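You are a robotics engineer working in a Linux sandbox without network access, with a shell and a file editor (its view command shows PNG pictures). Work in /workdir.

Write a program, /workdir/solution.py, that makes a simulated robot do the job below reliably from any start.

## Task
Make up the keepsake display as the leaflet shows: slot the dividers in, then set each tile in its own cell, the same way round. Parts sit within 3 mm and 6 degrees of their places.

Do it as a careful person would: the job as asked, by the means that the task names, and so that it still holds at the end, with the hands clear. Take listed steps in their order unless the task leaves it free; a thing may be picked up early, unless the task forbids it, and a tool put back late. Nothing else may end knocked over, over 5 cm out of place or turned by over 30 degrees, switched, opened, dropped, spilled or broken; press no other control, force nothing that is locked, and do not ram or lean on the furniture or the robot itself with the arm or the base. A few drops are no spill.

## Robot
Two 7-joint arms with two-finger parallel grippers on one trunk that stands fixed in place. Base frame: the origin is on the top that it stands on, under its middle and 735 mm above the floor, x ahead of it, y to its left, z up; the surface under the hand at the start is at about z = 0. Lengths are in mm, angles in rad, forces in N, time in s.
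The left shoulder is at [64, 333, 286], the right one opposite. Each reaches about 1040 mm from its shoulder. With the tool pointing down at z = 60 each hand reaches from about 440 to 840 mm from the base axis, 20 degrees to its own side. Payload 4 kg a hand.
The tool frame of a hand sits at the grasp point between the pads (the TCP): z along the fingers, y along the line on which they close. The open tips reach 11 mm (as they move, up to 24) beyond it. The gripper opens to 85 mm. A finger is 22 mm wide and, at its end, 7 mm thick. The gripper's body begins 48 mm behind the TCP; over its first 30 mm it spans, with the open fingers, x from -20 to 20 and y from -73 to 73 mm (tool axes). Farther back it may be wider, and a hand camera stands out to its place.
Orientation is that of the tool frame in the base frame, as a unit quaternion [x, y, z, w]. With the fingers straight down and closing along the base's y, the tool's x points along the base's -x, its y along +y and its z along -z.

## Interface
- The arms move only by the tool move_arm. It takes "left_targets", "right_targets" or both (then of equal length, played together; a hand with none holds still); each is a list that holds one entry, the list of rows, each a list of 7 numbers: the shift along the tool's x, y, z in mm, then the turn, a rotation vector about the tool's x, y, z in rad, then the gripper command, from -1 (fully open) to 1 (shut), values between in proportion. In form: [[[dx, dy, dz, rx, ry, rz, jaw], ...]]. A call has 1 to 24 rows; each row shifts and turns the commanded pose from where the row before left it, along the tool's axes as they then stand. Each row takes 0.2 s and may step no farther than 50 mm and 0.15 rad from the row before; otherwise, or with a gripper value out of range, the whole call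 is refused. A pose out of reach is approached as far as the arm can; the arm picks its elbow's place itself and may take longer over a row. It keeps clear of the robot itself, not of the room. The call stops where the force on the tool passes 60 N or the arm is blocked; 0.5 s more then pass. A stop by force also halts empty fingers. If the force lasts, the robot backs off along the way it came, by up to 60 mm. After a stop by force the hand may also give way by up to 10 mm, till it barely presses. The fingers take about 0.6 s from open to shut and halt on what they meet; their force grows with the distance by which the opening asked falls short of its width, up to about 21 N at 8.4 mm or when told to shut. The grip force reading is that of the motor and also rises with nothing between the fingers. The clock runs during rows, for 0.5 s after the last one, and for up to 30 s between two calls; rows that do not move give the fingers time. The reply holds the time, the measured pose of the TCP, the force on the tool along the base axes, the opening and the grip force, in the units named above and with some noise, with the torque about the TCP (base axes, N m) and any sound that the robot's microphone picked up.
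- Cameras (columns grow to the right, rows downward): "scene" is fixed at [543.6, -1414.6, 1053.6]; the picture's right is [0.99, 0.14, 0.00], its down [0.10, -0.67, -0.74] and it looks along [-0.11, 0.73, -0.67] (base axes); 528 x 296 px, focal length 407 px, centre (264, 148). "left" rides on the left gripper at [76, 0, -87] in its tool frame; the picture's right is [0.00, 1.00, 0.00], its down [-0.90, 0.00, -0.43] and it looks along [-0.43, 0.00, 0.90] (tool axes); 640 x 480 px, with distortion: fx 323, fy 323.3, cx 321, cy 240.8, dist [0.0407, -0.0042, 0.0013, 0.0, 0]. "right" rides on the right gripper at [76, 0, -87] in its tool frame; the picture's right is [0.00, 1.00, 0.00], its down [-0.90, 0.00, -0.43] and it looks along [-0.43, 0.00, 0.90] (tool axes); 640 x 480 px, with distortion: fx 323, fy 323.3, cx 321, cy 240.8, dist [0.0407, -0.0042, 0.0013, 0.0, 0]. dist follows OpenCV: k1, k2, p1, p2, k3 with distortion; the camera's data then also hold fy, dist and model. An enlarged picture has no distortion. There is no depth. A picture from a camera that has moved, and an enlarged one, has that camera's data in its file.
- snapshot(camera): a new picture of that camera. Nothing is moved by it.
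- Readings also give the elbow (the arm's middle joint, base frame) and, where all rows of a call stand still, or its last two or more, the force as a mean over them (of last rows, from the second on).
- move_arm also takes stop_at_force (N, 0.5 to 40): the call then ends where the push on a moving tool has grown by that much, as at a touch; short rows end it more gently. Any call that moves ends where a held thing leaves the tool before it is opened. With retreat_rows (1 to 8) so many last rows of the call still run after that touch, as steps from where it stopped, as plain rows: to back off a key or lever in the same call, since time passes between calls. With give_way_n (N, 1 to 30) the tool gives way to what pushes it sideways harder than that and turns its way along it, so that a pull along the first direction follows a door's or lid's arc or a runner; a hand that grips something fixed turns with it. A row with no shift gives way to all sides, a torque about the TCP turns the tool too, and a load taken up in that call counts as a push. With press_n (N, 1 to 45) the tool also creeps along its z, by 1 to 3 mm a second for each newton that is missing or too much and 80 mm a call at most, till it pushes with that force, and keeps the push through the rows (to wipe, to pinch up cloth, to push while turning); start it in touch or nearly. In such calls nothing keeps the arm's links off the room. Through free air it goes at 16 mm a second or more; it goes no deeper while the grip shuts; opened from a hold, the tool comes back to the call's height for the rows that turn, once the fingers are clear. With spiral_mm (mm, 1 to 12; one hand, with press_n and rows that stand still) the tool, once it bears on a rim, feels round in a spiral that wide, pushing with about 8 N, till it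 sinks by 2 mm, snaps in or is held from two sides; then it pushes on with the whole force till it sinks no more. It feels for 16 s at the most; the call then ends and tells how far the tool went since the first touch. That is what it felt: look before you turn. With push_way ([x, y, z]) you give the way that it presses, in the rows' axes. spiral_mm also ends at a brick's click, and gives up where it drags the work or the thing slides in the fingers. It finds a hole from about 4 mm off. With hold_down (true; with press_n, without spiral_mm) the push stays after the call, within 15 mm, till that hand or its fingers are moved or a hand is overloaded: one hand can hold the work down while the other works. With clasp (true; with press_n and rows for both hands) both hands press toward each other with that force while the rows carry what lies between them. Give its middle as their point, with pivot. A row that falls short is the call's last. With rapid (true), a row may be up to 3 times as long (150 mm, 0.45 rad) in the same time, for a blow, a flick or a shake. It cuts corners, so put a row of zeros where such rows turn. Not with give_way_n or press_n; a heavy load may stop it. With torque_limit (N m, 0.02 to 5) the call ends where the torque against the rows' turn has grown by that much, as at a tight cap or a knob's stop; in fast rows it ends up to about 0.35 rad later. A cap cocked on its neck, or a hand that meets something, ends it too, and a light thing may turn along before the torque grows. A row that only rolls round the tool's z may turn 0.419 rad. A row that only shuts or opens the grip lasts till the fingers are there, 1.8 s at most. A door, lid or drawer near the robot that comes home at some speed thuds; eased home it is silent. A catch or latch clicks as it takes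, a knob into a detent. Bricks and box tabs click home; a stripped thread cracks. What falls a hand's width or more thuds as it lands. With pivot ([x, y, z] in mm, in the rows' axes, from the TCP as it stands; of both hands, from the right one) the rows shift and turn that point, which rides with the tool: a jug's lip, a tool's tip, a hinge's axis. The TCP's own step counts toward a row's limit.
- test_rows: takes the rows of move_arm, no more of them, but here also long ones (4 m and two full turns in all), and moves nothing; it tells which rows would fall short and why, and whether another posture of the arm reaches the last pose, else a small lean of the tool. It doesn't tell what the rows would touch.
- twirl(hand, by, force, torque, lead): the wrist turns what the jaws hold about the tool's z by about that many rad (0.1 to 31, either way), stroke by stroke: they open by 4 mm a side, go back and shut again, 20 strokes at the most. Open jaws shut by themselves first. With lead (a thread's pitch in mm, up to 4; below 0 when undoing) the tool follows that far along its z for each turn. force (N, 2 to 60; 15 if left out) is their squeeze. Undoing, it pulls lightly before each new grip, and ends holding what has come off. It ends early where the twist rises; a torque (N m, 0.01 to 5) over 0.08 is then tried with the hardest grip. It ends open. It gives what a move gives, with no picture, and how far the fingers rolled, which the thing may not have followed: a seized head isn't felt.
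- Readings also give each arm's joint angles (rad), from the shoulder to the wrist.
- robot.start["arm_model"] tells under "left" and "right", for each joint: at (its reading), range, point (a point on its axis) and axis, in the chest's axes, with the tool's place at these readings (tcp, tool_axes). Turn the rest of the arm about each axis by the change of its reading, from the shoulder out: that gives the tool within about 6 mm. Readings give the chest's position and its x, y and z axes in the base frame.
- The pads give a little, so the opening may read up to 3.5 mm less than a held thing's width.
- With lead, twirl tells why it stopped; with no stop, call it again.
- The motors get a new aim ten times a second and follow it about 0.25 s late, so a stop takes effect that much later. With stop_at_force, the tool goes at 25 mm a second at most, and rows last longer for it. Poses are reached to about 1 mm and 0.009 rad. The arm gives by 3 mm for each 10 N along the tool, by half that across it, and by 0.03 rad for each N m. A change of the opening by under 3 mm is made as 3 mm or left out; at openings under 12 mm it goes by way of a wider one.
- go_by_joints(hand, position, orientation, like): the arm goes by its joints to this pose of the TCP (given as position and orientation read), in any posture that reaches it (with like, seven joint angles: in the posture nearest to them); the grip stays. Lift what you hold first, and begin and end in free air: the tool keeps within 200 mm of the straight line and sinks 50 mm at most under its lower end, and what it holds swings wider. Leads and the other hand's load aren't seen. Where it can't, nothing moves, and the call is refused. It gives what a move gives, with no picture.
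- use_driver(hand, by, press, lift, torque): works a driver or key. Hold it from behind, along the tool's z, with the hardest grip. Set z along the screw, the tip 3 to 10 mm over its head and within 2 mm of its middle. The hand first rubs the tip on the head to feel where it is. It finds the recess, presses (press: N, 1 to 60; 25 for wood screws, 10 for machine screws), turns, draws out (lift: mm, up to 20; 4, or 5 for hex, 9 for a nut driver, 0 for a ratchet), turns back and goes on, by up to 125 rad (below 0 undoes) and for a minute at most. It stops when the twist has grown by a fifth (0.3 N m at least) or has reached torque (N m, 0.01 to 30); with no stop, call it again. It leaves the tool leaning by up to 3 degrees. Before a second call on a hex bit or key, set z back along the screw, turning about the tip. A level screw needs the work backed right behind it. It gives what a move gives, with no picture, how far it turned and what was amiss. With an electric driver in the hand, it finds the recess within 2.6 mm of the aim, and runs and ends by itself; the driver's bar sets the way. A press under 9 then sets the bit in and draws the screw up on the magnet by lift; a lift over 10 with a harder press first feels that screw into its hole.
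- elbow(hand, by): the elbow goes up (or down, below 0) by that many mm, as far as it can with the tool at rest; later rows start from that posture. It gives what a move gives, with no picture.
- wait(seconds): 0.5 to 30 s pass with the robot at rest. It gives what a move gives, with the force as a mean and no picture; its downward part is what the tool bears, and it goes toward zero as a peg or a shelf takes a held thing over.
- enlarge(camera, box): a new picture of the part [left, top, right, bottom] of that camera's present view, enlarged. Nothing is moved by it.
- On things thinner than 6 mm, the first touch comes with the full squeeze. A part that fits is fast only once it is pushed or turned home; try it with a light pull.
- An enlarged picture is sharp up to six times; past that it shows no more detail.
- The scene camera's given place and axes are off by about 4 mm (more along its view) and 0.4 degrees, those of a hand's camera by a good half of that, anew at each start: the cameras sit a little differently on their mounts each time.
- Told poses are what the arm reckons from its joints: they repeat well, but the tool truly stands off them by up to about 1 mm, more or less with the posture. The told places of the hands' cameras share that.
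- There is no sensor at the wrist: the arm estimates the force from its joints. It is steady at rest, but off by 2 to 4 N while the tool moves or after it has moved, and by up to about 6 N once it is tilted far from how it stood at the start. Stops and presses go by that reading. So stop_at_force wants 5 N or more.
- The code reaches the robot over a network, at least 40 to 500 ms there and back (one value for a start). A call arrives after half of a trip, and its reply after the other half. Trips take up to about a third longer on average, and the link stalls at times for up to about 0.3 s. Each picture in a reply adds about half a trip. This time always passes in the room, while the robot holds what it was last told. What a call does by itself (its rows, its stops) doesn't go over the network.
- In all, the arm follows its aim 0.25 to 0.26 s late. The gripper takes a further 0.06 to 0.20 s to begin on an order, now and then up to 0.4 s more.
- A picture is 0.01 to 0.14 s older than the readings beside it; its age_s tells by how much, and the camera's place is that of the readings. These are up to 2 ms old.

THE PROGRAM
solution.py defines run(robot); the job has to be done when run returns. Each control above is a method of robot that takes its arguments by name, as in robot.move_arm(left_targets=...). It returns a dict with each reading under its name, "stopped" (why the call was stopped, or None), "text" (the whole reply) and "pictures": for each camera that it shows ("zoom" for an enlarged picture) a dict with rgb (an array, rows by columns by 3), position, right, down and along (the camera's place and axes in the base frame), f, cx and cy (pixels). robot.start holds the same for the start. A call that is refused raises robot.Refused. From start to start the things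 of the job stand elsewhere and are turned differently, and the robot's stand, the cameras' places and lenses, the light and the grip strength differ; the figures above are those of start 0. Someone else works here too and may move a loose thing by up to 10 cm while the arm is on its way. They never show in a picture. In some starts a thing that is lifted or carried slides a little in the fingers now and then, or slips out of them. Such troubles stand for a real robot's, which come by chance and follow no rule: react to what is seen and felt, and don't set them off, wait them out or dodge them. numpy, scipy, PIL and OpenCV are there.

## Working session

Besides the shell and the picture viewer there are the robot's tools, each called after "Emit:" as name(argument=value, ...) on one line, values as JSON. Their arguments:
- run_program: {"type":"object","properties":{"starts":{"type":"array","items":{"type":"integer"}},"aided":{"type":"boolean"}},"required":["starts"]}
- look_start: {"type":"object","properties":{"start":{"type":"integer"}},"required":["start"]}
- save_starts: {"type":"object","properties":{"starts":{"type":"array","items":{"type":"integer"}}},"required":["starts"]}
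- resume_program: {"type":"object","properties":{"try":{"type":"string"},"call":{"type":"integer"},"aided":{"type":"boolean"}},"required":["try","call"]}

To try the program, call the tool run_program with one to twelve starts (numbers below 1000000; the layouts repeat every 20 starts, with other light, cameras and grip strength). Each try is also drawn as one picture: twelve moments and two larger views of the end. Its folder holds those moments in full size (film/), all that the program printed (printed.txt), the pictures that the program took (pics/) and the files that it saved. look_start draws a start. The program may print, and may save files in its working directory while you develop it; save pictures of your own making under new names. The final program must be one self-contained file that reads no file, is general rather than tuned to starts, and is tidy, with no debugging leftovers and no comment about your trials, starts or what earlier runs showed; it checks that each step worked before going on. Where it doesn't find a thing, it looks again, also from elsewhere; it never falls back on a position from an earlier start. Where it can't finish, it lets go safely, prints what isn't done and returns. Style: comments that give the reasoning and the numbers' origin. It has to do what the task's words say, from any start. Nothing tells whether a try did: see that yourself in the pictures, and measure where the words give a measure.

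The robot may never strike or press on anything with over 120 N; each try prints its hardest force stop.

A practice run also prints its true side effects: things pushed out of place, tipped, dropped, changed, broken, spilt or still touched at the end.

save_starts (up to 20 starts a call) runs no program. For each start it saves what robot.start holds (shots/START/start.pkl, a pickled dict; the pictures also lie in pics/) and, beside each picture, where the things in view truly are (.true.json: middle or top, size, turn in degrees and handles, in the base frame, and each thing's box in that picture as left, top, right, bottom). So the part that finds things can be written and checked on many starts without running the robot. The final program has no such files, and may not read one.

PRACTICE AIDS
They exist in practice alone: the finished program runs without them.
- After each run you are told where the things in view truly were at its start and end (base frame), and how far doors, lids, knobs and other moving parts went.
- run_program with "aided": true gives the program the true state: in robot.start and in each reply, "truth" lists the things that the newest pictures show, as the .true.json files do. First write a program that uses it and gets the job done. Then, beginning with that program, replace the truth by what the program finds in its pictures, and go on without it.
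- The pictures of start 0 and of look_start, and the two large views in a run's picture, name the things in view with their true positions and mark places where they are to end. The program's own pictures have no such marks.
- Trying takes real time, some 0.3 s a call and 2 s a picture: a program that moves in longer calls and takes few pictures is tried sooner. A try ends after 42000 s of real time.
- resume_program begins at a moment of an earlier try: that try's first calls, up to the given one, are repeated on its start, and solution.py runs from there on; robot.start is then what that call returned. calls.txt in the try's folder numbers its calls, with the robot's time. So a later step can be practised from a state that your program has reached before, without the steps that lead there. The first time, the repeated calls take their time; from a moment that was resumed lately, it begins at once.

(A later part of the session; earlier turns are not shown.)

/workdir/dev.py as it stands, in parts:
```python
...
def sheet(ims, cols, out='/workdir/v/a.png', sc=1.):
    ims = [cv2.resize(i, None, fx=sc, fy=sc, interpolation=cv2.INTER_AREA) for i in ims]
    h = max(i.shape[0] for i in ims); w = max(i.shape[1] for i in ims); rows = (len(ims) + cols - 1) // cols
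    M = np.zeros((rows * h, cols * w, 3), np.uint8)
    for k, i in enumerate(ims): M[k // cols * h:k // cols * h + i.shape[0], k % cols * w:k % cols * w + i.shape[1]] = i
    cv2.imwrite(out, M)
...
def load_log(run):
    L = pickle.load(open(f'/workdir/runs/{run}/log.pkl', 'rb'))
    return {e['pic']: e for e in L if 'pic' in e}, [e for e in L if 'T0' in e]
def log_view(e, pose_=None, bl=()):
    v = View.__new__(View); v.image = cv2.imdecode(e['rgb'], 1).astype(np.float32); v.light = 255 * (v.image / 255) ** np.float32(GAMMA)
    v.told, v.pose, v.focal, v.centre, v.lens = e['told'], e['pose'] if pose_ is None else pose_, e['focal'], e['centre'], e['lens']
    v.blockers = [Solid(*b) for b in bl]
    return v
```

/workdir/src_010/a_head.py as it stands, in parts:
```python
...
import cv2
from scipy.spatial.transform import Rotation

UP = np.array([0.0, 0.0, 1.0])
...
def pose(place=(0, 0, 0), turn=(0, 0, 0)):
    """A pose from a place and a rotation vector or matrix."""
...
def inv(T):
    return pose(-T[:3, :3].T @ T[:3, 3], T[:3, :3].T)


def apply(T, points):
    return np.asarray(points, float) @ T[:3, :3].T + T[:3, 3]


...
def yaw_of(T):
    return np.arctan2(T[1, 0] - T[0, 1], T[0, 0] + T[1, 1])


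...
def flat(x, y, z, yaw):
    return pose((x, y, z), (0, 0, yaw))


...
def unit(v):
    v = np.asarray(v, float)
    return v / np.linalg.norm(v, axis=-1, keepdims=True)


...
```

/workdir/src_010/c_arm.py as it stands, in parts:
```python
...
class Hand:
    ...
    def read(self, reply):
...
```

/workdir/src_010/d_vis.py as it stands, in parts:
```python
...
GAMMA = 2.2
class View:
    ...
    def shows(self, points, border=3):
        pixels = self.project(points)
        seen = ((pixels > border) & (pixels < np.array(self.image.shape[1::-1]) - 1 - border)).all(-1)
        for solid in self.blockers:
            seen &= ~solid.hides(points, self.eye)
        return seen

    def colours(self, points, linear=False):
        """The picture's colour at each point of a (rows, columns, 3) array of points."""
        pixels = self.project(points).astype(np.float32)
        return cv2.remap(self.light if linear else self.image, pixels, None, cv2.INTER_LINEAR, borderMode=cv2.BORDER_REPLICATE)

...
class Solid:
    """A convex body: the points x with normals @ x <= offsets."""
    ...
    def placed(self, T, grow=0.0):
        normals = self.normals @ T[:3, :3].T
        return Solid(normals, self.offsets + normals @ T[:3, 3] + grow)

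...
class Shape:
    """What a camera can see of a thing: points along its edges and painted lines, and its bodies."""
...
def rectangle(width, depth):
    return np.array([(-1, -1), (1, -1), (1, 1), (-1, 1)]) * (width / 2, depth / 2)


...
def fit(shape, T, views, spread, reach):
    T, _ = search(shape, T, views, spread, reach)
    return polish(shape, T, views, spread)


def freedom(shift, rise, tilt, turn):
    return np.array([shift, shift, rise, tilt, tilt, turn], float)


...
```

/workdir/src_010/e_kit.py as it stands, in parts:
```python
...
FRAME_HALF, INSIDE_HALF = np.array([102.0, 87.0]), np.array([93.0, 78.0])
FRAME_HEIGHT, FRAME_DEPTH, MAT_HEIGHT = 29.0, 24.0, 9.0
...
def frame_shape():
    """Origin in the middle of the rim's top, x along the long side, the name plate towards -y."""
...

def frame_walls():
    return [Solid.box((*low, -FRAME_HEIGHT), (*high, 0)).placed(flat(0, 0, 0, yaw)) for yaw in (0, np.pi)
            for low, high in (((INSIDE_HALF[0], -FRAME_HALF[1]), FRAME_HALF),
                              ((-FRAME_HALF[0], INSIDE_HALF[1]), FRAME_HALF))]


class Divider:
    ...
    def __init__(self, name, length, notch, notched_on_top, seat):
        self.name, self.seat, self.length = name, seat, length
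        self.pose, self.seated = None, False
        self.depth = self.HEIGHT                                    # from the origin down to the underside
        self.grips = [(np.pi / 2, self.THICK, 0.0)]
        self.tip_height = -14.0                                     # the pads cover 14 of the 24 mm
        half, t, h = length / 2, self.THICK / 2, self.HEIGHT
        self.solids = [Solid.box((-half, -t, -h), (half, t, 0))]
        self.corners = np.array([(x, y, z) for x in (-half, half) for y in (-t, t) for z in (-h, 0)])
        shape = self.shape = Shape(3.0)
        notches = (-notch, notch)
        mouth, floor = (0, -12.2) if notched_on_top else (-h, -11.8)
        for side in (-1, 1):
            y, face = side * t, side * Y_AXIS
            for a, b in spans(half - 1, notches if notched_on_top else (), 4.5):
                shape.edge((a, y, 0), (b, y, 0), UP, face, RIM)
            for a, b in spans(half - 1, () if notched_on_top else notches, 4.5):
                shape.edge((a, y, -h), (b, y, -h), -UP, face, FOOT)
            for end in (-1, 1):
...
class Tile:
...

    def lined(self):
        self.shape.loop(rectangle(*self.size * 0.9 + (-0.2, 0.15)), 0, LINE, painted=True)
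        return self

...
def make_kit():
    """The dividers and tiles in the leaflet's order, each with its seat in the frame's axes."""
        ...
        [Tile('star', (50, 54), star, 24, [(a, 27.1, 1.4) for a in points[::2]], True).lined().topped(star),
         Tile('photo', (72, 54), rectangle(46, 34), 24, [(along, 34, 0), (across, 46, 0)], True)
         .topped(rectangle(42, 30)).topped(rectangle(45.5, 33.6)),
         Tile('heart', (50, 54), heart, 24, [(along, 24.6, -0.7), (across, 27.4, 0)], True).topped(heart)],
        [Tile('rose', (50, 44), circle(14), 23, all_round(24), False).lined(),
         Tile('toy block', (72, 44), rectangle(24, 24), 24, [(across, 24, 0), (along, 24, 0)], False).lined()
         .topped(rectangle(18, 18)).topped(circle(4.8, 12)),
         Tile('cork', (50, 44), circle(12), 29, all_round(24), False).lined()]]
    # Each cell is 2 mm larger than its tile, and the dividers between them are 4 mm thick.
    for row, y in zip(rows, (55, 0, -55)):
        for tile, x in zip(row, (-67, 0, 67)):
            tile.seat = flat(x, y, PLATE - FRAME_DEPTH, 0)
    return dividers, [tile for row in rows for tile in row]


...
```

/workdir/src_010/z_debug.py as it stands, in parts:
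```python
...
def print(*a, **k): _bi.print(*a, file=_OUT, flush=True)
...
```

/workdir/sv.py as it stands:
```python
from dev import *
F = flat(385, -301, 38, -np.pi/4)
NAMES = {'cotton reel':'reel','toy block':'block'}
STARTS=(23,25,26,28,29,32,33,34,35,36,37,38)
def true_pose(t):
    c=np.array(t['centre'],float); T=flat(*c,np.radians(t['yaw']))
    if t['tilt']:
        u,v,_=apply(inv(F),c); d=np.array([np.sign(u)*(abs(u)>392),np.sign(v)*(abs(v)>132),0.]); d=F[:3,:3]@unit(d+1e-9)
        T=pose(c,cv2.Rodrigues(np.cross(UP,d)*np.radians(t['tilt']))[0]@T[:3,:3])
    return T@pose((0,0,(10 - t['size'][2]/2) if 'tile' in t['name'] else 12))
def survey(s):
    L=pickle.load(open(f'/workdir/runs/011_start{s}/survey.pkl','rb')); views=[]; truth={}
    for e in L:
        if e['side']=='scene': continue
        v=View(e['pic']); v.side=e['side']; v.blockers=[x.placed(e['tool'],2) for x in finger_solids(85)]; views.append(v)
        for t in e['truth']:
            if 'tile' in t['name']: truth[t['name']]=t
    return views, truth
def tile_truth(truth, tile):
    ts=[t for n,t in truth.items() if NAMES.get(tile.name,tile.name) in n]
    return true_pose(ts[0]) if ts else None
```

View /workdir/v/a.png

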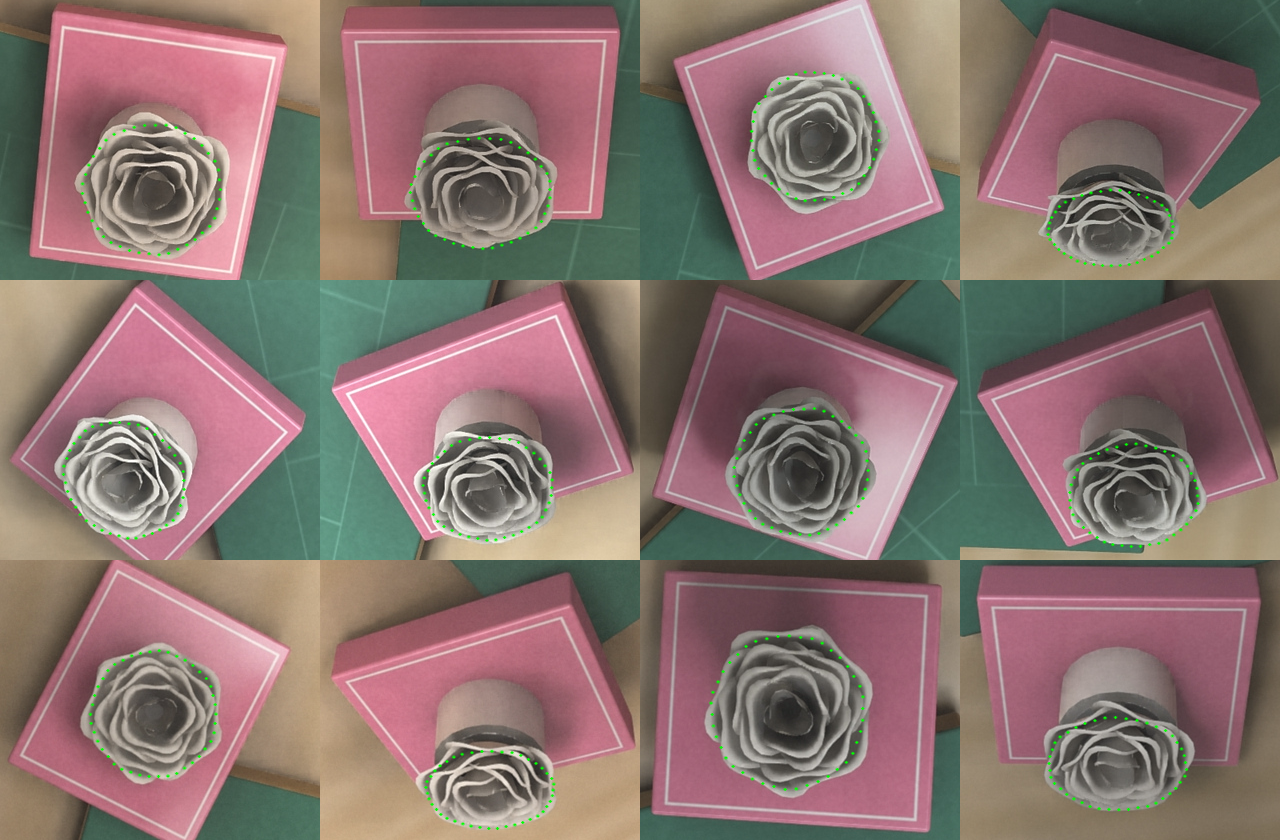

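```bash
cd /workdir && cat > s7.py <<'E'
from sv import *
V=[]
for r in (10,1,2,3,5,6):
    pics,fits=load_log(f'010_start{r}')
    fs=[f for f in fits if f['part']=='rose']
    for f in fs[:2]:
        V.append((log_view(pics[f['n'][0]],f['poses'][0]),f['T']))
a=np.arange(140)*2*np.pi/140
res=[]
for kind in ('lum','grey'):
  for z in (18,19,20,21,22):
    for r in (9,10,11,12,12.5,13,13.5,14):
        H=[]
        for v,T in V:
            rr=np.array([r-.5,r,r+.5])[:,None]
            c=v.colours(apply(T,np.stack([rr*np.cos(a),rr*np.sin(a),rr*0*a+z],-1)))
            if kind=='lum': f=c[...,1]/c[...,1].mean()
            else:
                mid=np.median(v.colours(apply(T,np.stack([rr*.6*np.cos(a),rr*.6*np.sin(a),rr*0*a+z],-1))).reshape(-1,3),0); n=c/mid
                f=np.exp(-(n.std(-1)/n.mean(-1)/.05)**2)
            H.append((f*np.exp(-7j*a)).mean())
        H=np.array(H); m=H.mean(); pr=(H*np.conj(m)/abs(m)).real
        res.append((pr.mean()/pr.std(),kind,z,r,np.degrees(-np.angle(m)/7)%(360/7),pr.round(3)))
res.sort(key=lambda x:-x[0])
for x in res[:8]: print(x)
E
python3 s7.py
```

```text
(np.float64(4.040714369367062), 'grey', 19, 12.5, np.float64(48.859042825061756), array([0.064, 0.046, 0.044, 0.03 , 0.049, 0.056, 0.04 , 0.043, 0.068, 0.066, 0.066, 0.035]))
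(np.float64(3.781324997572204), 'grey', 19, 13, np.float64(47.635631690744745), array([0.108, 0.07 , 0.093, 0.054, 0.103, 0.084, 0.095, 0.07 , 0.126, 0.099, 0.132, 0.057]))
(np.float64(3.1444217732813287), 'lum', 21, 9, np.float64(12.952851497681387), array([0.053, 0.055, 0.055, 0.086, 0.095, 0.061, 0.079, 0.049, 0.062, 0.038, 0.101, 0.037]))
(np.float64(2.9670245740433714), 'grey', 19, 13.5, np.float64(47.22744890984354), array([0.089, 0.069, 0.115, 0.059, 0.117, 0.098, 0.117, 0.066, 0.153, 0.103, 0.158, 0.049]))
(np.float64(2.830667091910507), 'grey', 18, 13, np.float64(48.49703523519863), array([0.095, 0.047, 0.08 , 0.041, 0.095, 0.079, 0.081, 0.054, 0.118, 0.079, 0.124, 0.036]))
(np.float64(2.6986691162087033), 'grey', 20, 12.5, np.float64(49.128299506838324), array([0.078, 0.061, 0.047, 0.005, 0.054, 0.069, 0.051, 0.047, 0.074, 0.04 , 0.075, 0.038]))
(np.float64(2.5199503214925314), 'grey', 18, 13.5, np.float64(47.852525277089), array([0.114, 0.066, 0.11 , 0.041, 0.108, 0.08 , 0.106, 0.073, 0.153, 0.084, 0.161, 0.034]))
(np.float64(2.475928905272673), 'lum', 19, 11, np.float64(35.689056745371516), array([0.051, 0.005, 0.035, 0.045, 0.037, 0.038, 0.055, 0.031, 0.017, 0.057, 0.027, 0.035]))
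```

```bash
cd /workdir
cat > src/f_find.py <<'E'


# ---------------------------------------------------------------- finding things by their colours

# Colours in linear light, a white plate being 1, and how much glare each surface throws (measured in pictures).
PALETTE = {'mat': (0.082, 0.205, 0.143, 0.01), 'pine': (0.80, 0.63, 0.39, 0.04), 'brown': (0.32, 0.18, 0.09, 0.03),
           'white': (0.95, 0.95, 0.92, 0.1), 'grey': (0.28, 0.27, 0.25, 0.05), 'black': (0.04, 0.04, 0.04, 0.02),
           'yellow': (0.86, 0.67, 0.08, 0.2), 'green': (0.11, 0.31, 0.08, 0.1), 'blue': (0.07, 0.18, 0.42, 0.12),
           'purple': (0.21, 0.11, 0.38, 0.12), 'pink': (0.68, 0.22, 0.31, 0.1), 'red': (0.55, 0.07, 0.07, 0.08),
           'teal': (0.08, 0.37, 0.33, 0.12), 'sky': (0.35, 0.62, 0.95, 0.2)}
BINS = 32


def colour_bin(light):
    """Where colours fall in a table that is even to the eye and reaches to twice a white plate's brightness."""
    steps = (BINS * np.clip(light / 2, 0, 0.999) ** (1 / GAMMA)).astype(int)
    return steps @ (BINS * BINS, BINS, 1)


def colour_table():
    """For each bin, the chance of each colour of the palette: counted from draws of shade, glare and cast."""
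    random, count, counts = np.random.default_rng(0), 40000, []
    for name, (*colour, glare) in PALETTE.items():
        shade = random.lognormal(-0.05, 0.32, (count, 1))
        shine = glare * random.exponential(1, (count, 1)) ** 2 / 2
        hits = np.bincount(colour_bin((shade * colour + shine) * random.lognormal(0, 0.06, (count, 3))), None, BINS ** 3)
        common = 4 if name in ('mat', 'pine') else 1
        counts.append(common / count * gaussian_filter(hits.reshape(BINS, BINS, BINS).astype(float), 0.6).ravel())
    return dict(zip(PALETTE, (counts / (np.sum(counts, 0) + 5e-5)).astype(np.float32)))


CHANCES = colour_table()


def balance_of(view):
    """The gains that undo a picture's exposure and cast, judged by the green mat. None if that isn't in it."""
    pixels = view.light[::2, ::2].reshape(-1, 3)
    red, green, blue = pixels.T
    mat = pixels[(green > 1.5 * red) & (green > 1.1 * blue) & (green < 2.3 * blue) & (green > 4)]
    return PALETTE['mat'][:3] / np.median(mat, 0) if len(mat) > 0.005 * len(pixels) else None


class Chart:
    """What several pictures show of an area, laid out as seen from straight above."""

    def __init__(self, views, middle, half, pitch):
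        self.views, self.pitch, self.layers = [view for view in views if view.balance is not None], pitch, {}
        steps = np.arange(-half, half, pitch)
        self.places = np.stack(np.meshgrid(middle[0] + steps, middle[1] + steps), -1)

    def layer(self, colours, z):
        """The chance that each place, at this height, has one of the colours."""
        z = round(z / 4) * 4
        if z not in self.layers:
            points = np.dstack([self.places, np.full(self.places.shape[:2], z)])
            # Steep views count most: in them, things hide less of each other and heights matter less.
            self.layers[z] = [(colour_bin(view.colours(points, True) * view.balance),
                               view.shows(points) * unit(view.eye - points)[..., 2] ** 4) for view in self.views]
        table = sum(CHANCES[colour] for colour in colours.split())
        nothing = np.zeros(self.places.shape[:2])
        return (sum((table[bins] * weight for bins, weight in self.layers[z]), nothing)
                / sum((weight for _, weight in self.layers[z]), nothing + 0.01)).astype(np.float32)

    def find(self, patches, z, turn_step, apart, count=4):
        """The best level poses, at height z, of a thing that shows these patches: a list of (score, pose)."""
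        layers = [self.layer(colours, z + height) for _, _, height, colours, _ in patches]
        half = int(max(np.linalg.norm(patch[0], axis=1).max() for patch in patches) / self.pitch) + 1
        yaws, scores = np.arange(0, 2 * np.pi, turn_step), []
        for yaw in yaws:
            turn, score = flat(0, 0, 0, yaw)[:2, :2].T / self.pitch, 0
            for (outline, hole, _, _, weight), layer in zip(patches, layers):
                mask = np.zeros((2 * half + 1, 2 * half + 1), np.float32)
                rings = [np.round((ring @ turn + half) * 16).astype(np.int32) for ring in (outline, hole) if len(ring)]
                cv2.fillPoly(mask, rings, 1.0, shift=4)
                score += cv2.filter2D(layer, -1, weight * mask / mask.sum(), borderType=cv2.BORDER_CONSTANT)
            scores.append(score)
        best, which, found = np.max(scores, 0), np.argmax(scores, 0), []
        for _ in range(count):
            at = np.unravel_index(best.argmax(), best.shape)
            found.append((float(best[at]), flat(*self.places[at], z, yaws[which[at]])))
            best[np.linalg.norm(self.places - self.places[at], axis=2) < apart] = -1
        return found
E
sed -i 's/^from scipy.spatial.transform import Rotation/from scipy.ndimage import gaussian_filter\nfrom scipy.spatial.transform import Rotation/' src/a_head.py
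cat > s8.py <<'E'
from sv import *
t=time.time(); colour_table(); print(time.time()-t)
ims=[]
pal=np.array([v[:3] for v in PALETTE.values()]); pal=255*(pal/pal.max(1,keepdims=True)**.5)**(1/2.2)
for s in (23,26,33,35):
    views,truth=survey(s)
    for v in views: v.balance=balance_of(v)
    for v in (views[0],views[1],views[4]):
        b=colour_bin(v.light*v.balance); P=np.stack([CHANCES[k][b] for k in PALETTE],-1)
        ims.append((P@pal).astype(np.uint8)[:,:,::-1])
sheet(ims,3,sc=.8)
E
python3 s8.py
```

```text
0.06083106994628906
```

View /workdir/v/a.png

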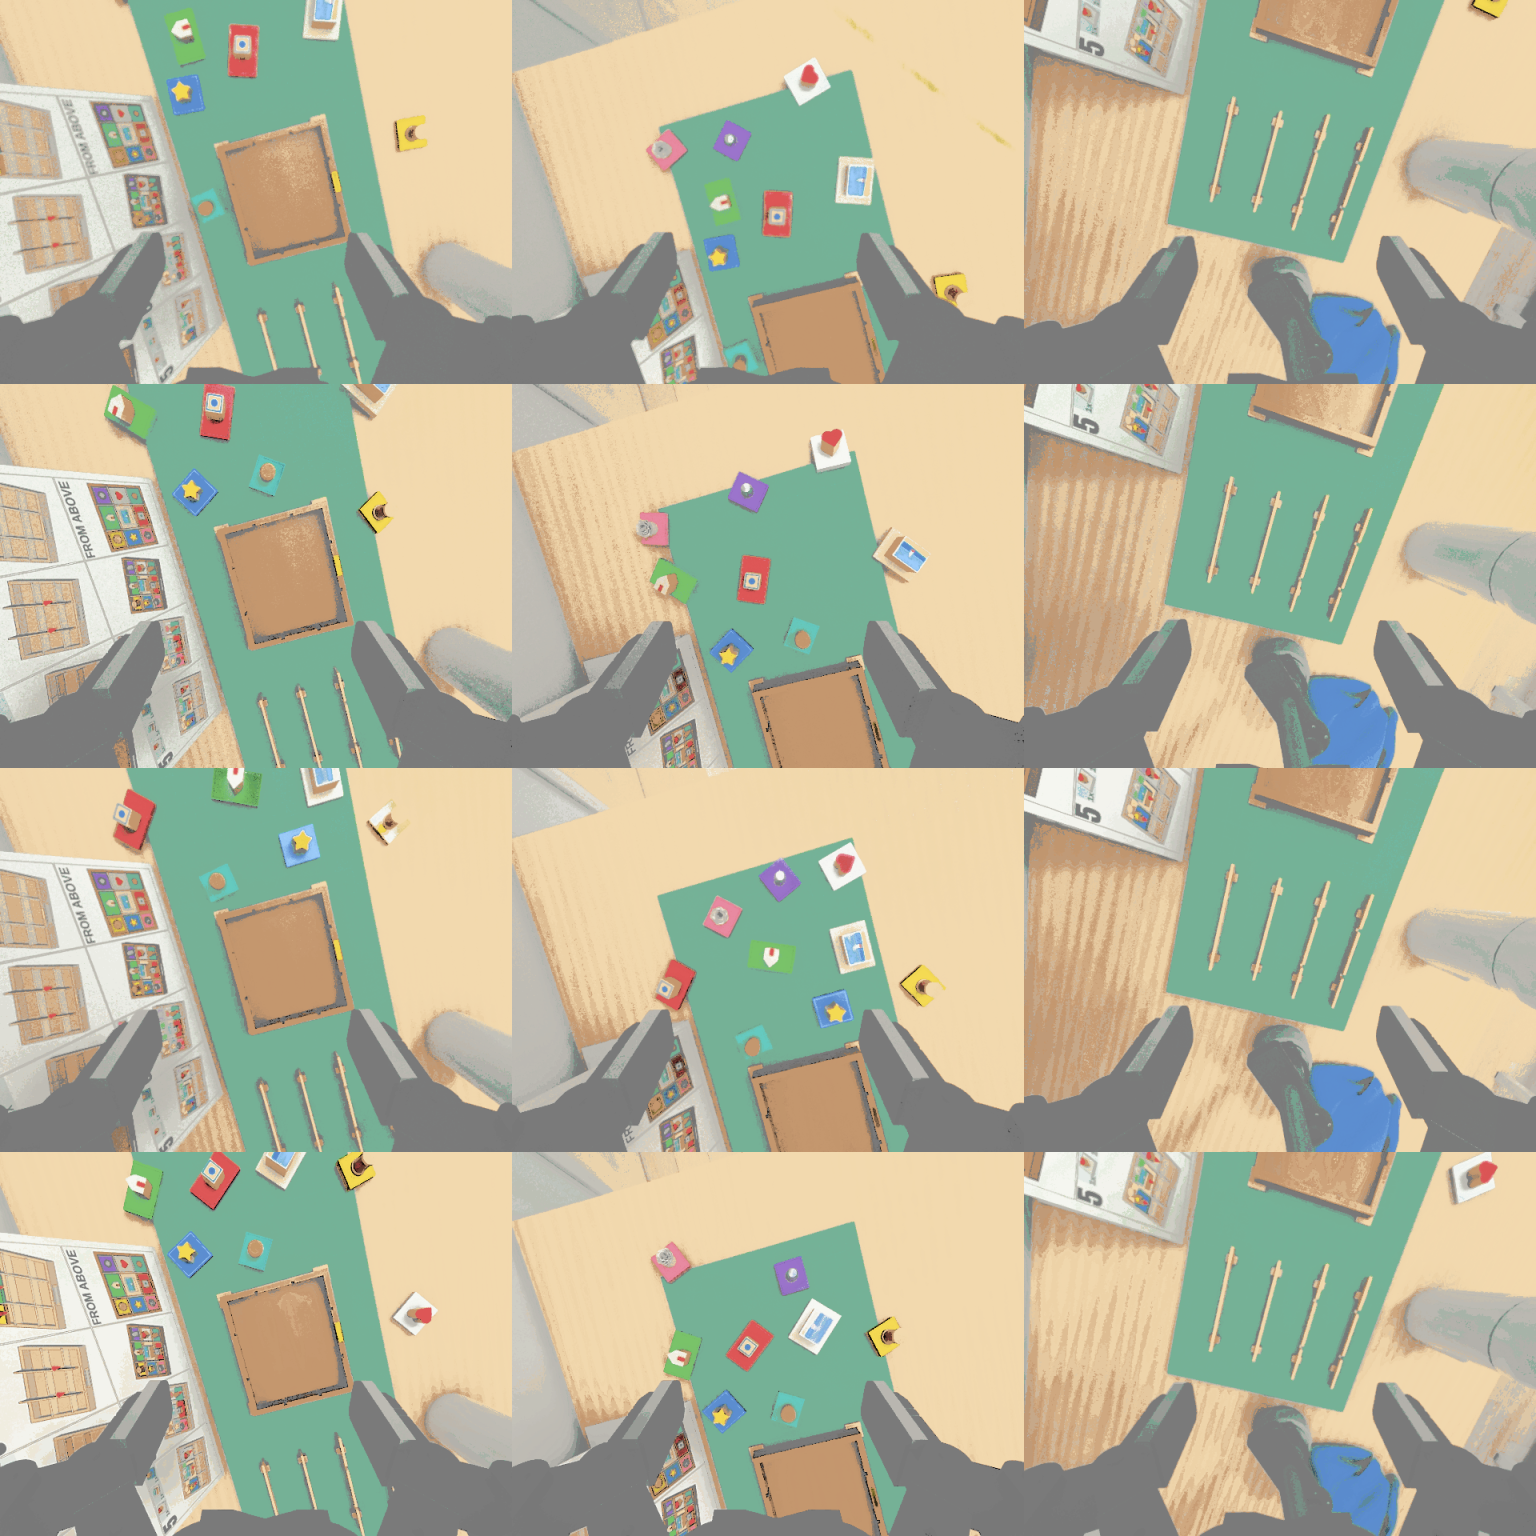

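```bash
cd /workdir && python3 - <<'E'
import re
s=open('src/e_kit.py').read()
s=s.replace('''def frame_walls():''','''# What a thing shows from above, as patches: outline, hole in it, height, colours, and what seeing those there counts.
FRAME_PATCHES = [(rectangle(*2 * FRAME_HALF), (), -12, 'brown pine black', 0.5),
                 (rectangle(*2 * FRAME_HALF + 70), rectangle(*2 * FRAME_HALF + 16), -FRAME_HEIGHT, 'mat', 0.5)]
NAME_PLATE = np.array([(x, -y, 0.0) for x in (-12, -6, 0, 6, 12) for y in (81, 84)])

# The leaflet leans back on its stand; its origin is the middle of its foot, y pointing behind it.
LEAFLET_HALF, LEAFLET_HEIGHT, LEAFLET_LEAN, LEAFLET_DEPTH = 210.0, 265.0, 0.53, 190.0
LEAFLET_PATCHES = [(rectangle(2 * LEAFLET_HALF, 20) + (0, 10), (), 0, 'white grey', 0.4),
                   (rectangle(2 * LEAFLET_HALF, 14) + (0, -7), (), 0, 'pine brown mat', 0.3),
                   *[(rectangle(16, 30) + (side * (LEAFLET_HALF + out), 50 * LEAFLET_LEAN), (), 50, colours, 0.075)
                     for side in (-1, 1) for out, colours in ((-8, 'white grey'), (8, 'pine brown mat'))]]


def frame_walls():''')
s=s.replace('''        shape = self.shape = Shape(3.0)
''','''        ends = [rectangle(10, 5) + (side * (half + out), 0) for side in (-1, 1) for out in (-6, 7)]
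        self.patches = [(rectangle(length, 4), (), 0, 'pine white', 0.6),
                        (rectangle(length, 44), rectangle(length, 16), 0, 'pine white', -0.6),
                        *[(end, (), 0, 'pine white', weight) for end, weight in zip(ends, (0.2, -0.2) * 2)]]
        shape = self.shape = Shape(3.0)
''')
s=s.replace('''    def lined(self):''','''    def coloured(self, plate, top, trust=1.0):
        """`trust`: how well the plate's colour tells it from the table's."""
        self.patches = [(rectangle(*self.size), self.outline, 0, plate, 0.65 * trust),
                        (rectangle(*self.size + 24), rectangle(*self.size + 6), 0, plate, -0.5 * trust),
                        (0.85 * self.outline, (), self.height, top, 1 - 0.65 * trust),
                        (1.6 * self.outline, 1.15 * self.outline, self.height, top, -0.8 * (1 - trust))]
        return self

    def lined(self):''')
s=s.replace('''    # Each cell is 2 mm''','''    for t, c in zip([t for r in rows for t in r], [('yellow', 'pine'), ('green', 'white pine red'), ('purple', 'grey white black'), ('blue sky', 'yellow'), ('white pine', 'sky blue', .3), ('white', 'red'), ('pink', 'grey white'), ('red', 'pine white blue sky'), ('teal', 'brown pine')]): t.coloured(*c)
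    # Each cell is 2 mm''')
open('src/e_kit.py','w').write(s)
E
cat > s9.py <<'E'
from sv import *
dv,tiles=make_kit()
for s in STARTS:
    views,truth=survey(s)
    for v in views: v.balance=balance_of(v)
    t0=time.time()
    c=Chart(views[:1],(460,-330),300,5); r=c.find(FRAME_PATCHES,38,np.radians(4),60,2)
    e=inv(F)@r[0][1]; T,su=fit(frame_shape(),r[0][1],views[:1],freedom(6,.1,.001,.04),12); e2=inv(F)@T
    def pl(T): return [round(float(CHANCES['yellow'][colour_bin(v.colours(apply(T,NAME_PLATE)[None],True)*v.balance)][0][v.shows(apply(T,NAME_PLATE))].sum()),1) for v in views]
    T=T if abs(yaw_of(e2))<1.5 else T@flat(0,0,0,np.pi)
    print(s,'frame %.2f %.2f'%(r[0][0],r[1][0]),e[:2,3].round(),round(np.degrees(yaw_of(e))),'fit %.2f'%su,e2[:2,3].round(1),pl(T),pl(T@flat(0,0,0,np.pi)),'%.1fs'%(time.time()-t0),end=' ')
    t0=time.time()
    c=Chart(views,(385,-301),420,5); r=c.find(LEAFLET_PATCHES,0,np.radians(2),60,2); e=inv(F)@r[0][1]
    print('leaf %.2f %.2f'%(r[0][0],r[1][0]),e[:2,3].round(),round(np.degrees(yaw_of(e))),'%.1fs'%(time.time()-t0))
E
python3 s9.py
```

```text
23 frame 0.87 0.69 [-4.  4.] -179 fit 0.85 [-0.5  3.5] [9.5, 0.0, 3.3, 9.6, 0.0] [0.0, 0.0, 0.0, 0.0, 0.0] 0.3s leaf 0.76 0.66 [  0. 170.] 1 2.1s
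25 frame 0.89 0.67 [-4.  4.] -179 fit 0.48 [0.5 2.5] [9.8, 0.0, 5.1, 7.7, 0.0] [0.0, 0.0, 0.0, 0.0, 0.0] 0.3s leaf 0.75 0.65 [ -4. 166.] 1 2.2s
26 frame 0.87 0.67 [-4.  4.] 177 fit 0.50 [-0.7  0.3] [9.8, 0.0, 8.3, 9.8, 0.0] [0.0, 0.0, 0.0, 0.0, 0.0] 0.3s leaf 0.75 0.64 [  4. 173.] 1 2.1s
28 frame 0.88 0.67 [-4.  4.] -179 fit 0.50 [1.  3.1] [9.3, 0.0, 4.7, 4.4, 0.0] [0.0, 0.0, 0.0, 0.0, 0.0] 0.3s leaf 0.77 0.65 [ -4. 166.] 1 2.1s
29 frame 0.86 0.67 [-4.  4.] -179 fit 0.87 [-1.7  3.1] [9.7, 0.0, 9.5, 9.8, 0.0] [0.0, 0.0, 0.0, 0.0, 0.0] 0.3s leaf 0.76 0.64 [  0. 170.] 1 2.1s
32 frame 0.88 0.67 [-4.  4.] -179 fit 0.78 [-0.9  4.3] [9.4, 0.0, 8.9, 9.7, 0.0] [0.0, 0.0, 0.0, 0.0, 0.0] 0.3s leaf 0.77 0.66 [  0. 170.] 1 2.1s
33 frame 0.86 0.69 [-8.  8.] -179 fit 0.50 [-1.4  3.4] [9.9, 0.0, 1.7, 9.1, 0.0] [0.0, 0.0, 0.0, 0.0, 0.0] 0.3s leaf 0.74 0.63 [  0. 177.] 1 2.1s
34 frame 0.89 0.69 [-4.  4.] -179 fit 0.88 [-1.2  2. ] [9.5, 0.0, 9.5, 9.2, 0.0] [0.0, 0.0, 0.0, 0.0, 0.0] 0.3s leaf 0.76 0.65 [  0. 170.] 1 2.2s
35 frame 0.88 0.70 [-1.  1.] 177 fit 0.84 [0.3 0.1] [9.8, 0.0, 7.7, 9.8, 0.0] [0.0, 0.0, 0.0, 0.0, 0.0] 0.3s leaf 0.74 0.65 [  0. 170.] 1 2.1s
36 frame 0.87 0.70 [-8.  1.] -179 fit 0.50 [-0.7 -2.6] [9.4, 0.0, 3.2, 7.9, 0.0] [0.0, 0.0, 0.0, 0.0, 0.0] 0.3s leaf 0.75 0.64 [  0. 177.] -1 2.1s
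37 frame 0.88 0.71 [-4.  4.] 177 fit 0.49 [-3.   2.3] [9.8, 0.0, 3.2, 6.9, 0.0] [0.0, 0.0, 0.0, 0.0, 0.0] 0.3s leaf 0.75 0.66 [ -4. 166.] -1 2.1s
38 frame 0.88 0.69 [-1.  8.] -179 fit 0.72 [1.7 4.6] [9.1, 0.0, 9.2, 9.5, 0.0] [0.0, 0.0, 0.0, 0.0, 0.0] 0.3s leaf 0.76 0.66 [  4. 173.] 1 2.1s
```

```bash
cd /workdir && cat > s10.py <<'E'
from sv import *
dv,tiles=make_kit()
LF=F@pose((0,172,-38))
leaf=Solid([(0,-1,LEAFLET_LEAN),(1,0,0),(-1,0,0),UP,(0,1,0)],[5,215,215,270,200]).placed(LF)
DV=[(110,-187),(159,-138),(209,-88),(258,-39)]
for s in STARTS:
    views,truth=survey(s)
    for v in views: v.balance=balance_of(v); v.blockers.append(leaf)
    t0=time.time()
    c=Chart(views,(385,-301),560,3); out=[]
    for t in tiles:
        r=c.find(t.patches,16,np.radians(10),35,2); T=tile_truth(truth,t); e=inv(T)@r[0][1]
        out.append('%.2f/%.2f %2.0f %3.0f|'%(r[0][0],r[1][0],np.hypot(*e[:2,3]),(np.degrees(yaw_of(e))+90)%180-90))
    print(s,*out,'%.1fs'%(time.time()-t0))
    t0=time.time(); out=[]
    for d in dv[::2]:
        r=c.find(d.patches,33,np.radians(2),25,4)
        for sc,T in r:
            k=np.argmin([np.linalg.norm(T[:2,3]-x) for x in DV]); e=inv(flat(*DV[k],33,-np.pi/4))@T
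            out.append('%.2f #%d %.0f,%.0f %.0f|'%(sc,k,*e[:2,3],(np.degrees(yaw_of(e))+90)%180-90))
    print('   ',*out,'%.1fs'%(time.time()-t0))
E
python3 s10.py
```

```text
23 0.69/0.44  5  -1| 0.71/0.35  2  -5| 0.75/0.34  4  -2| 0.80/0.29  2  -0| 0.61/0.60  4   4| 0.71/0.30  2   1| 0.68/0.32  3   0| 0.58/0.44  3   3| 0.65/0.35  3  -4| 10.1s
    0.53 #3 -18,-5 1| 0.53 #1 1,-3 1| 0.48 #0 -1,-4 1| 0.48 #3 14,-3 1| 0.64 #3 -3,-3 1| 0.60 #2 -1,-4 1| 0.49 #1 14,-3 3| 0.49 #0 -164,-44 71| 18.5s
25 0.63/0.41  2   5| 0.73/0.44  2  -4| 0.66/0.34  3   9| 0.72/0.28  4  -5| 0.60/0.47 496   2| 0.61/0.33  8   8| 0.62/0.33  6  88| 0.65/0.43  2  -4| 0.65/0.36  3   5| 9.5s
    0.66 #1 -3,1 -1| 0.57 #0 -5,1 -1| 0.50 #3 10,1 -1| 0.48 #3 -16,1 1| 0.61 #3 -3,1 -1| 0.59 #2 -1,1 -1| 0.59 #1 10,1 -1| 0.56 #1 -16,1 -1| 18.9s
26 0.66/0.46  3  -2| 0.61/0.43  5  -0| 0.74/0.34  2  -5| 0.70/0.32  2   3| 0.65/0.56 743  65| 0.61/0.32  6  -1| 0.66/0.33  1   3| 0.63/0.45  2  -2| 0.69/0.35  1  -1| 9.5s
    0.54 #0 -1,-4 1| 0.53 #1 -1,-1 1| 0.50 #3 14,-3 -1| 0.46 #3 -16,-3 1| 0.61 #3 -1,-1 -1| 0.51 #2 -3,-1 1| 0.48 #0 -175,-50 77| 0.48 #0 455,-48 5| 18.0s
28 0.55/0.35  4   0| 0.67/0.44  1  -5| 0.72/0.34  5   0| 0.71/0.30  4   5| 0.63/0.49 809  79| 0.61/0.31  1   6| 0.60/0.32  7  13| 0.62/0.44  5   4| 0.65/0.36  3   5| 9.6s
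    0.65 #1 4,-1 1| 0.53 #0 1,-1 1| 0.51 #2 18,-1 1| 0.51 #2 -13,-4 1| 0.69 #2 1,-1 1| 0.65 #3 4,-1 1| 0.58 #1 16,-1 1| 0.51 #1 -9,-1 1| 18.5s
29 0.67/0.46  1   1| 0.74/0.35  2   5| 0.70/0.34  3   0| 0.77/0.37  2   5| 0.69/0.55 905 -11| 0.74/0.33  1   3| 0.66/0.33  2  -5| 0.65/0.42  1  -5| 0.69/0.35  2  -5| 9.7s
    0.60 #0 -1,1 -1| 0.60 #1 1,1 -1| 0.50 #2 16,1 -1| 0.48 #3 14,1 -1| 0.59 #2 -1,1 -1| 0.57 #3 -1,4 -1| 0.52 #1 -11,1 -1| 0.52 #0 -130,-74 31| 18.2s
32 0.58/0.40 10  -3| 0.80/0.52  4  -1| 0.75/0.34  3  -2| 0.72/0.34  4  -5| 0.66/0.52 557 -84| 0.74/0.32  3  -5| 0.67/0.33  3  -7| 0.62/0.35  1   5| 0.65/0.35  1  -2| 8.9s
    0.62 #1 -1,4 -1| 0.60 #0 1,3 -1| 0.49 #2 14,3 -1| 0.48 #2 -20,3 -1| 0.63 #3 -1,4 -1| 0.61 #2 1,3 -1| 0.53 #1 12,4 1| 0.52 #1 -13,4 -1| 17.9s
33 0.61/0.42  5  -3| 0.72/0.35  4   9| 0.73/0.34  4   2| 0.75/0.26  2   4| 0.54/0.52 744  85| 0.69/0.32  2  -9| 0.73/0.33  4  -2| 0.61/0.44  7  -3| 0.66/0.35  6  -5| 9.2s
    0.54 #1 -3,-3 1| 0.50 #3 -16,-3 1| 0.48 #3 14,-3 -1| 0.46 #0 714,24 15| 0.61 #3 -1,-1 1| 0.54 #1 -16,-3 -1| 0.49 #2 -1,-4 -1| 0.47 #0 591,-6 13| 17.9s
34 0.60/0.41  6   1| 0.74/0.48  2   3| 0.72/0.34  2   9| 0.75/0.26  1  -3| 0.57/0.53 519  67| 0.66/0.33  1   2| 0.64/0.32  1  -1| 0.45/0.43  1  -2| 0.72/0.35  2  -5| 9.5s
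    0.62 #1 -3,1 -1| 0.58 #0 -5,1 -1| 0.50 #3 -20,1 1| 0.48 #2 12,1 -1| 0.62 #3 -3,1 -1| 0.61 #2 -1,1 -1| 0.55 #1 10,1 -1| 0.50 #1 -16,1 -1| 18.2s
35 0.60/0.42  6  -1| 0.78/0.48  1  -2| 0.72/0.34  2   3| 0.74/0.34  1  -2| 0.65/0.55 773 -29| 0.60/0.34  2   8| 0.61/0.33  5   2| 0.67/0.44  2   7| 0.67/0.35  1   5| 9.4s
    0.62 #1 -1,-1 1| 0.58 #0 1,-1 1| 0.51 #2 -18,-4 1| 0.51 #3 -16,-3 1| 0.62 #2 1,-1 1| 0.60 #3 -3,-3 1| 0.55 #1 16,-1 1| 0.52 #1 -13,-1 1| 18.3s
36 0.60/0.37  4   3| 0.76/0.52  2   3| 0.73/0.34  1  -3| 0.72/0.25  2   0| 0.54/0.50 547  22| 0.63/0.33  8  -8| 0.68/0.32  1  -9| 0.60/0.44  0   3| 0.68/0.36  1   4| 9.3s
    0.56 #1 -1,-1 1| 0.53 #0 -3,-1 -1| 0.48 #2 12,1 -1| 0.47 #2 -22,1 1| 0.59 #2 -5,1 1| 0.57 #3 -3,1 -1| 0.49 #3 767,194 -45| 0.49 #1 12,-1 1| 18.1s
37 0.73/0.45  3  -3| 0.75/0.47  3  -1| 0.70/0.34  2  -2| 0.72/0.28  3  -3| 0.60/0.49 887  -3| 0.66/0.34  4   8| 0.57/0.33  6   1| 0.53/0.48  6  -1| 0.58/0.35  5  -9| 9.3s
    0.60 #0 -3,-1 1| 0.60 #1 -1,-1 1| 0.50 #3 -18,-1 1| 0.49 #3 12,-1 -1| 0.62 #3 -5,-1 1| 0.59 #2 -3,-1 -1| 0.53 #1 -13,-1 -1| 0.52 #1 12,-1 1| 18.0s
38 0.64/0.43  2  -6| 0.75/0.35  4   0| 0.76/0.34  2  -2| 0.75/0.27  2  -5| 0.57/0.55 566  -9| 0.74/0.26  3   4| 0.61/0.33  1 -76| 0.57/0.44  4   5| 0.67/0.35  3  -5| 9.6s
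    0.63 #1 1,1 1| 0.58 #0 -1,1 1| 0.48 #3 -18,-1 1| 0.46 #0 678,-50 -3| 0.60 #2 -1,1 1| 0.55 #1 14,1 1| 0.55 #3 -3,1 1| 0.51 #0 710,-27 -49| 19.0s
```

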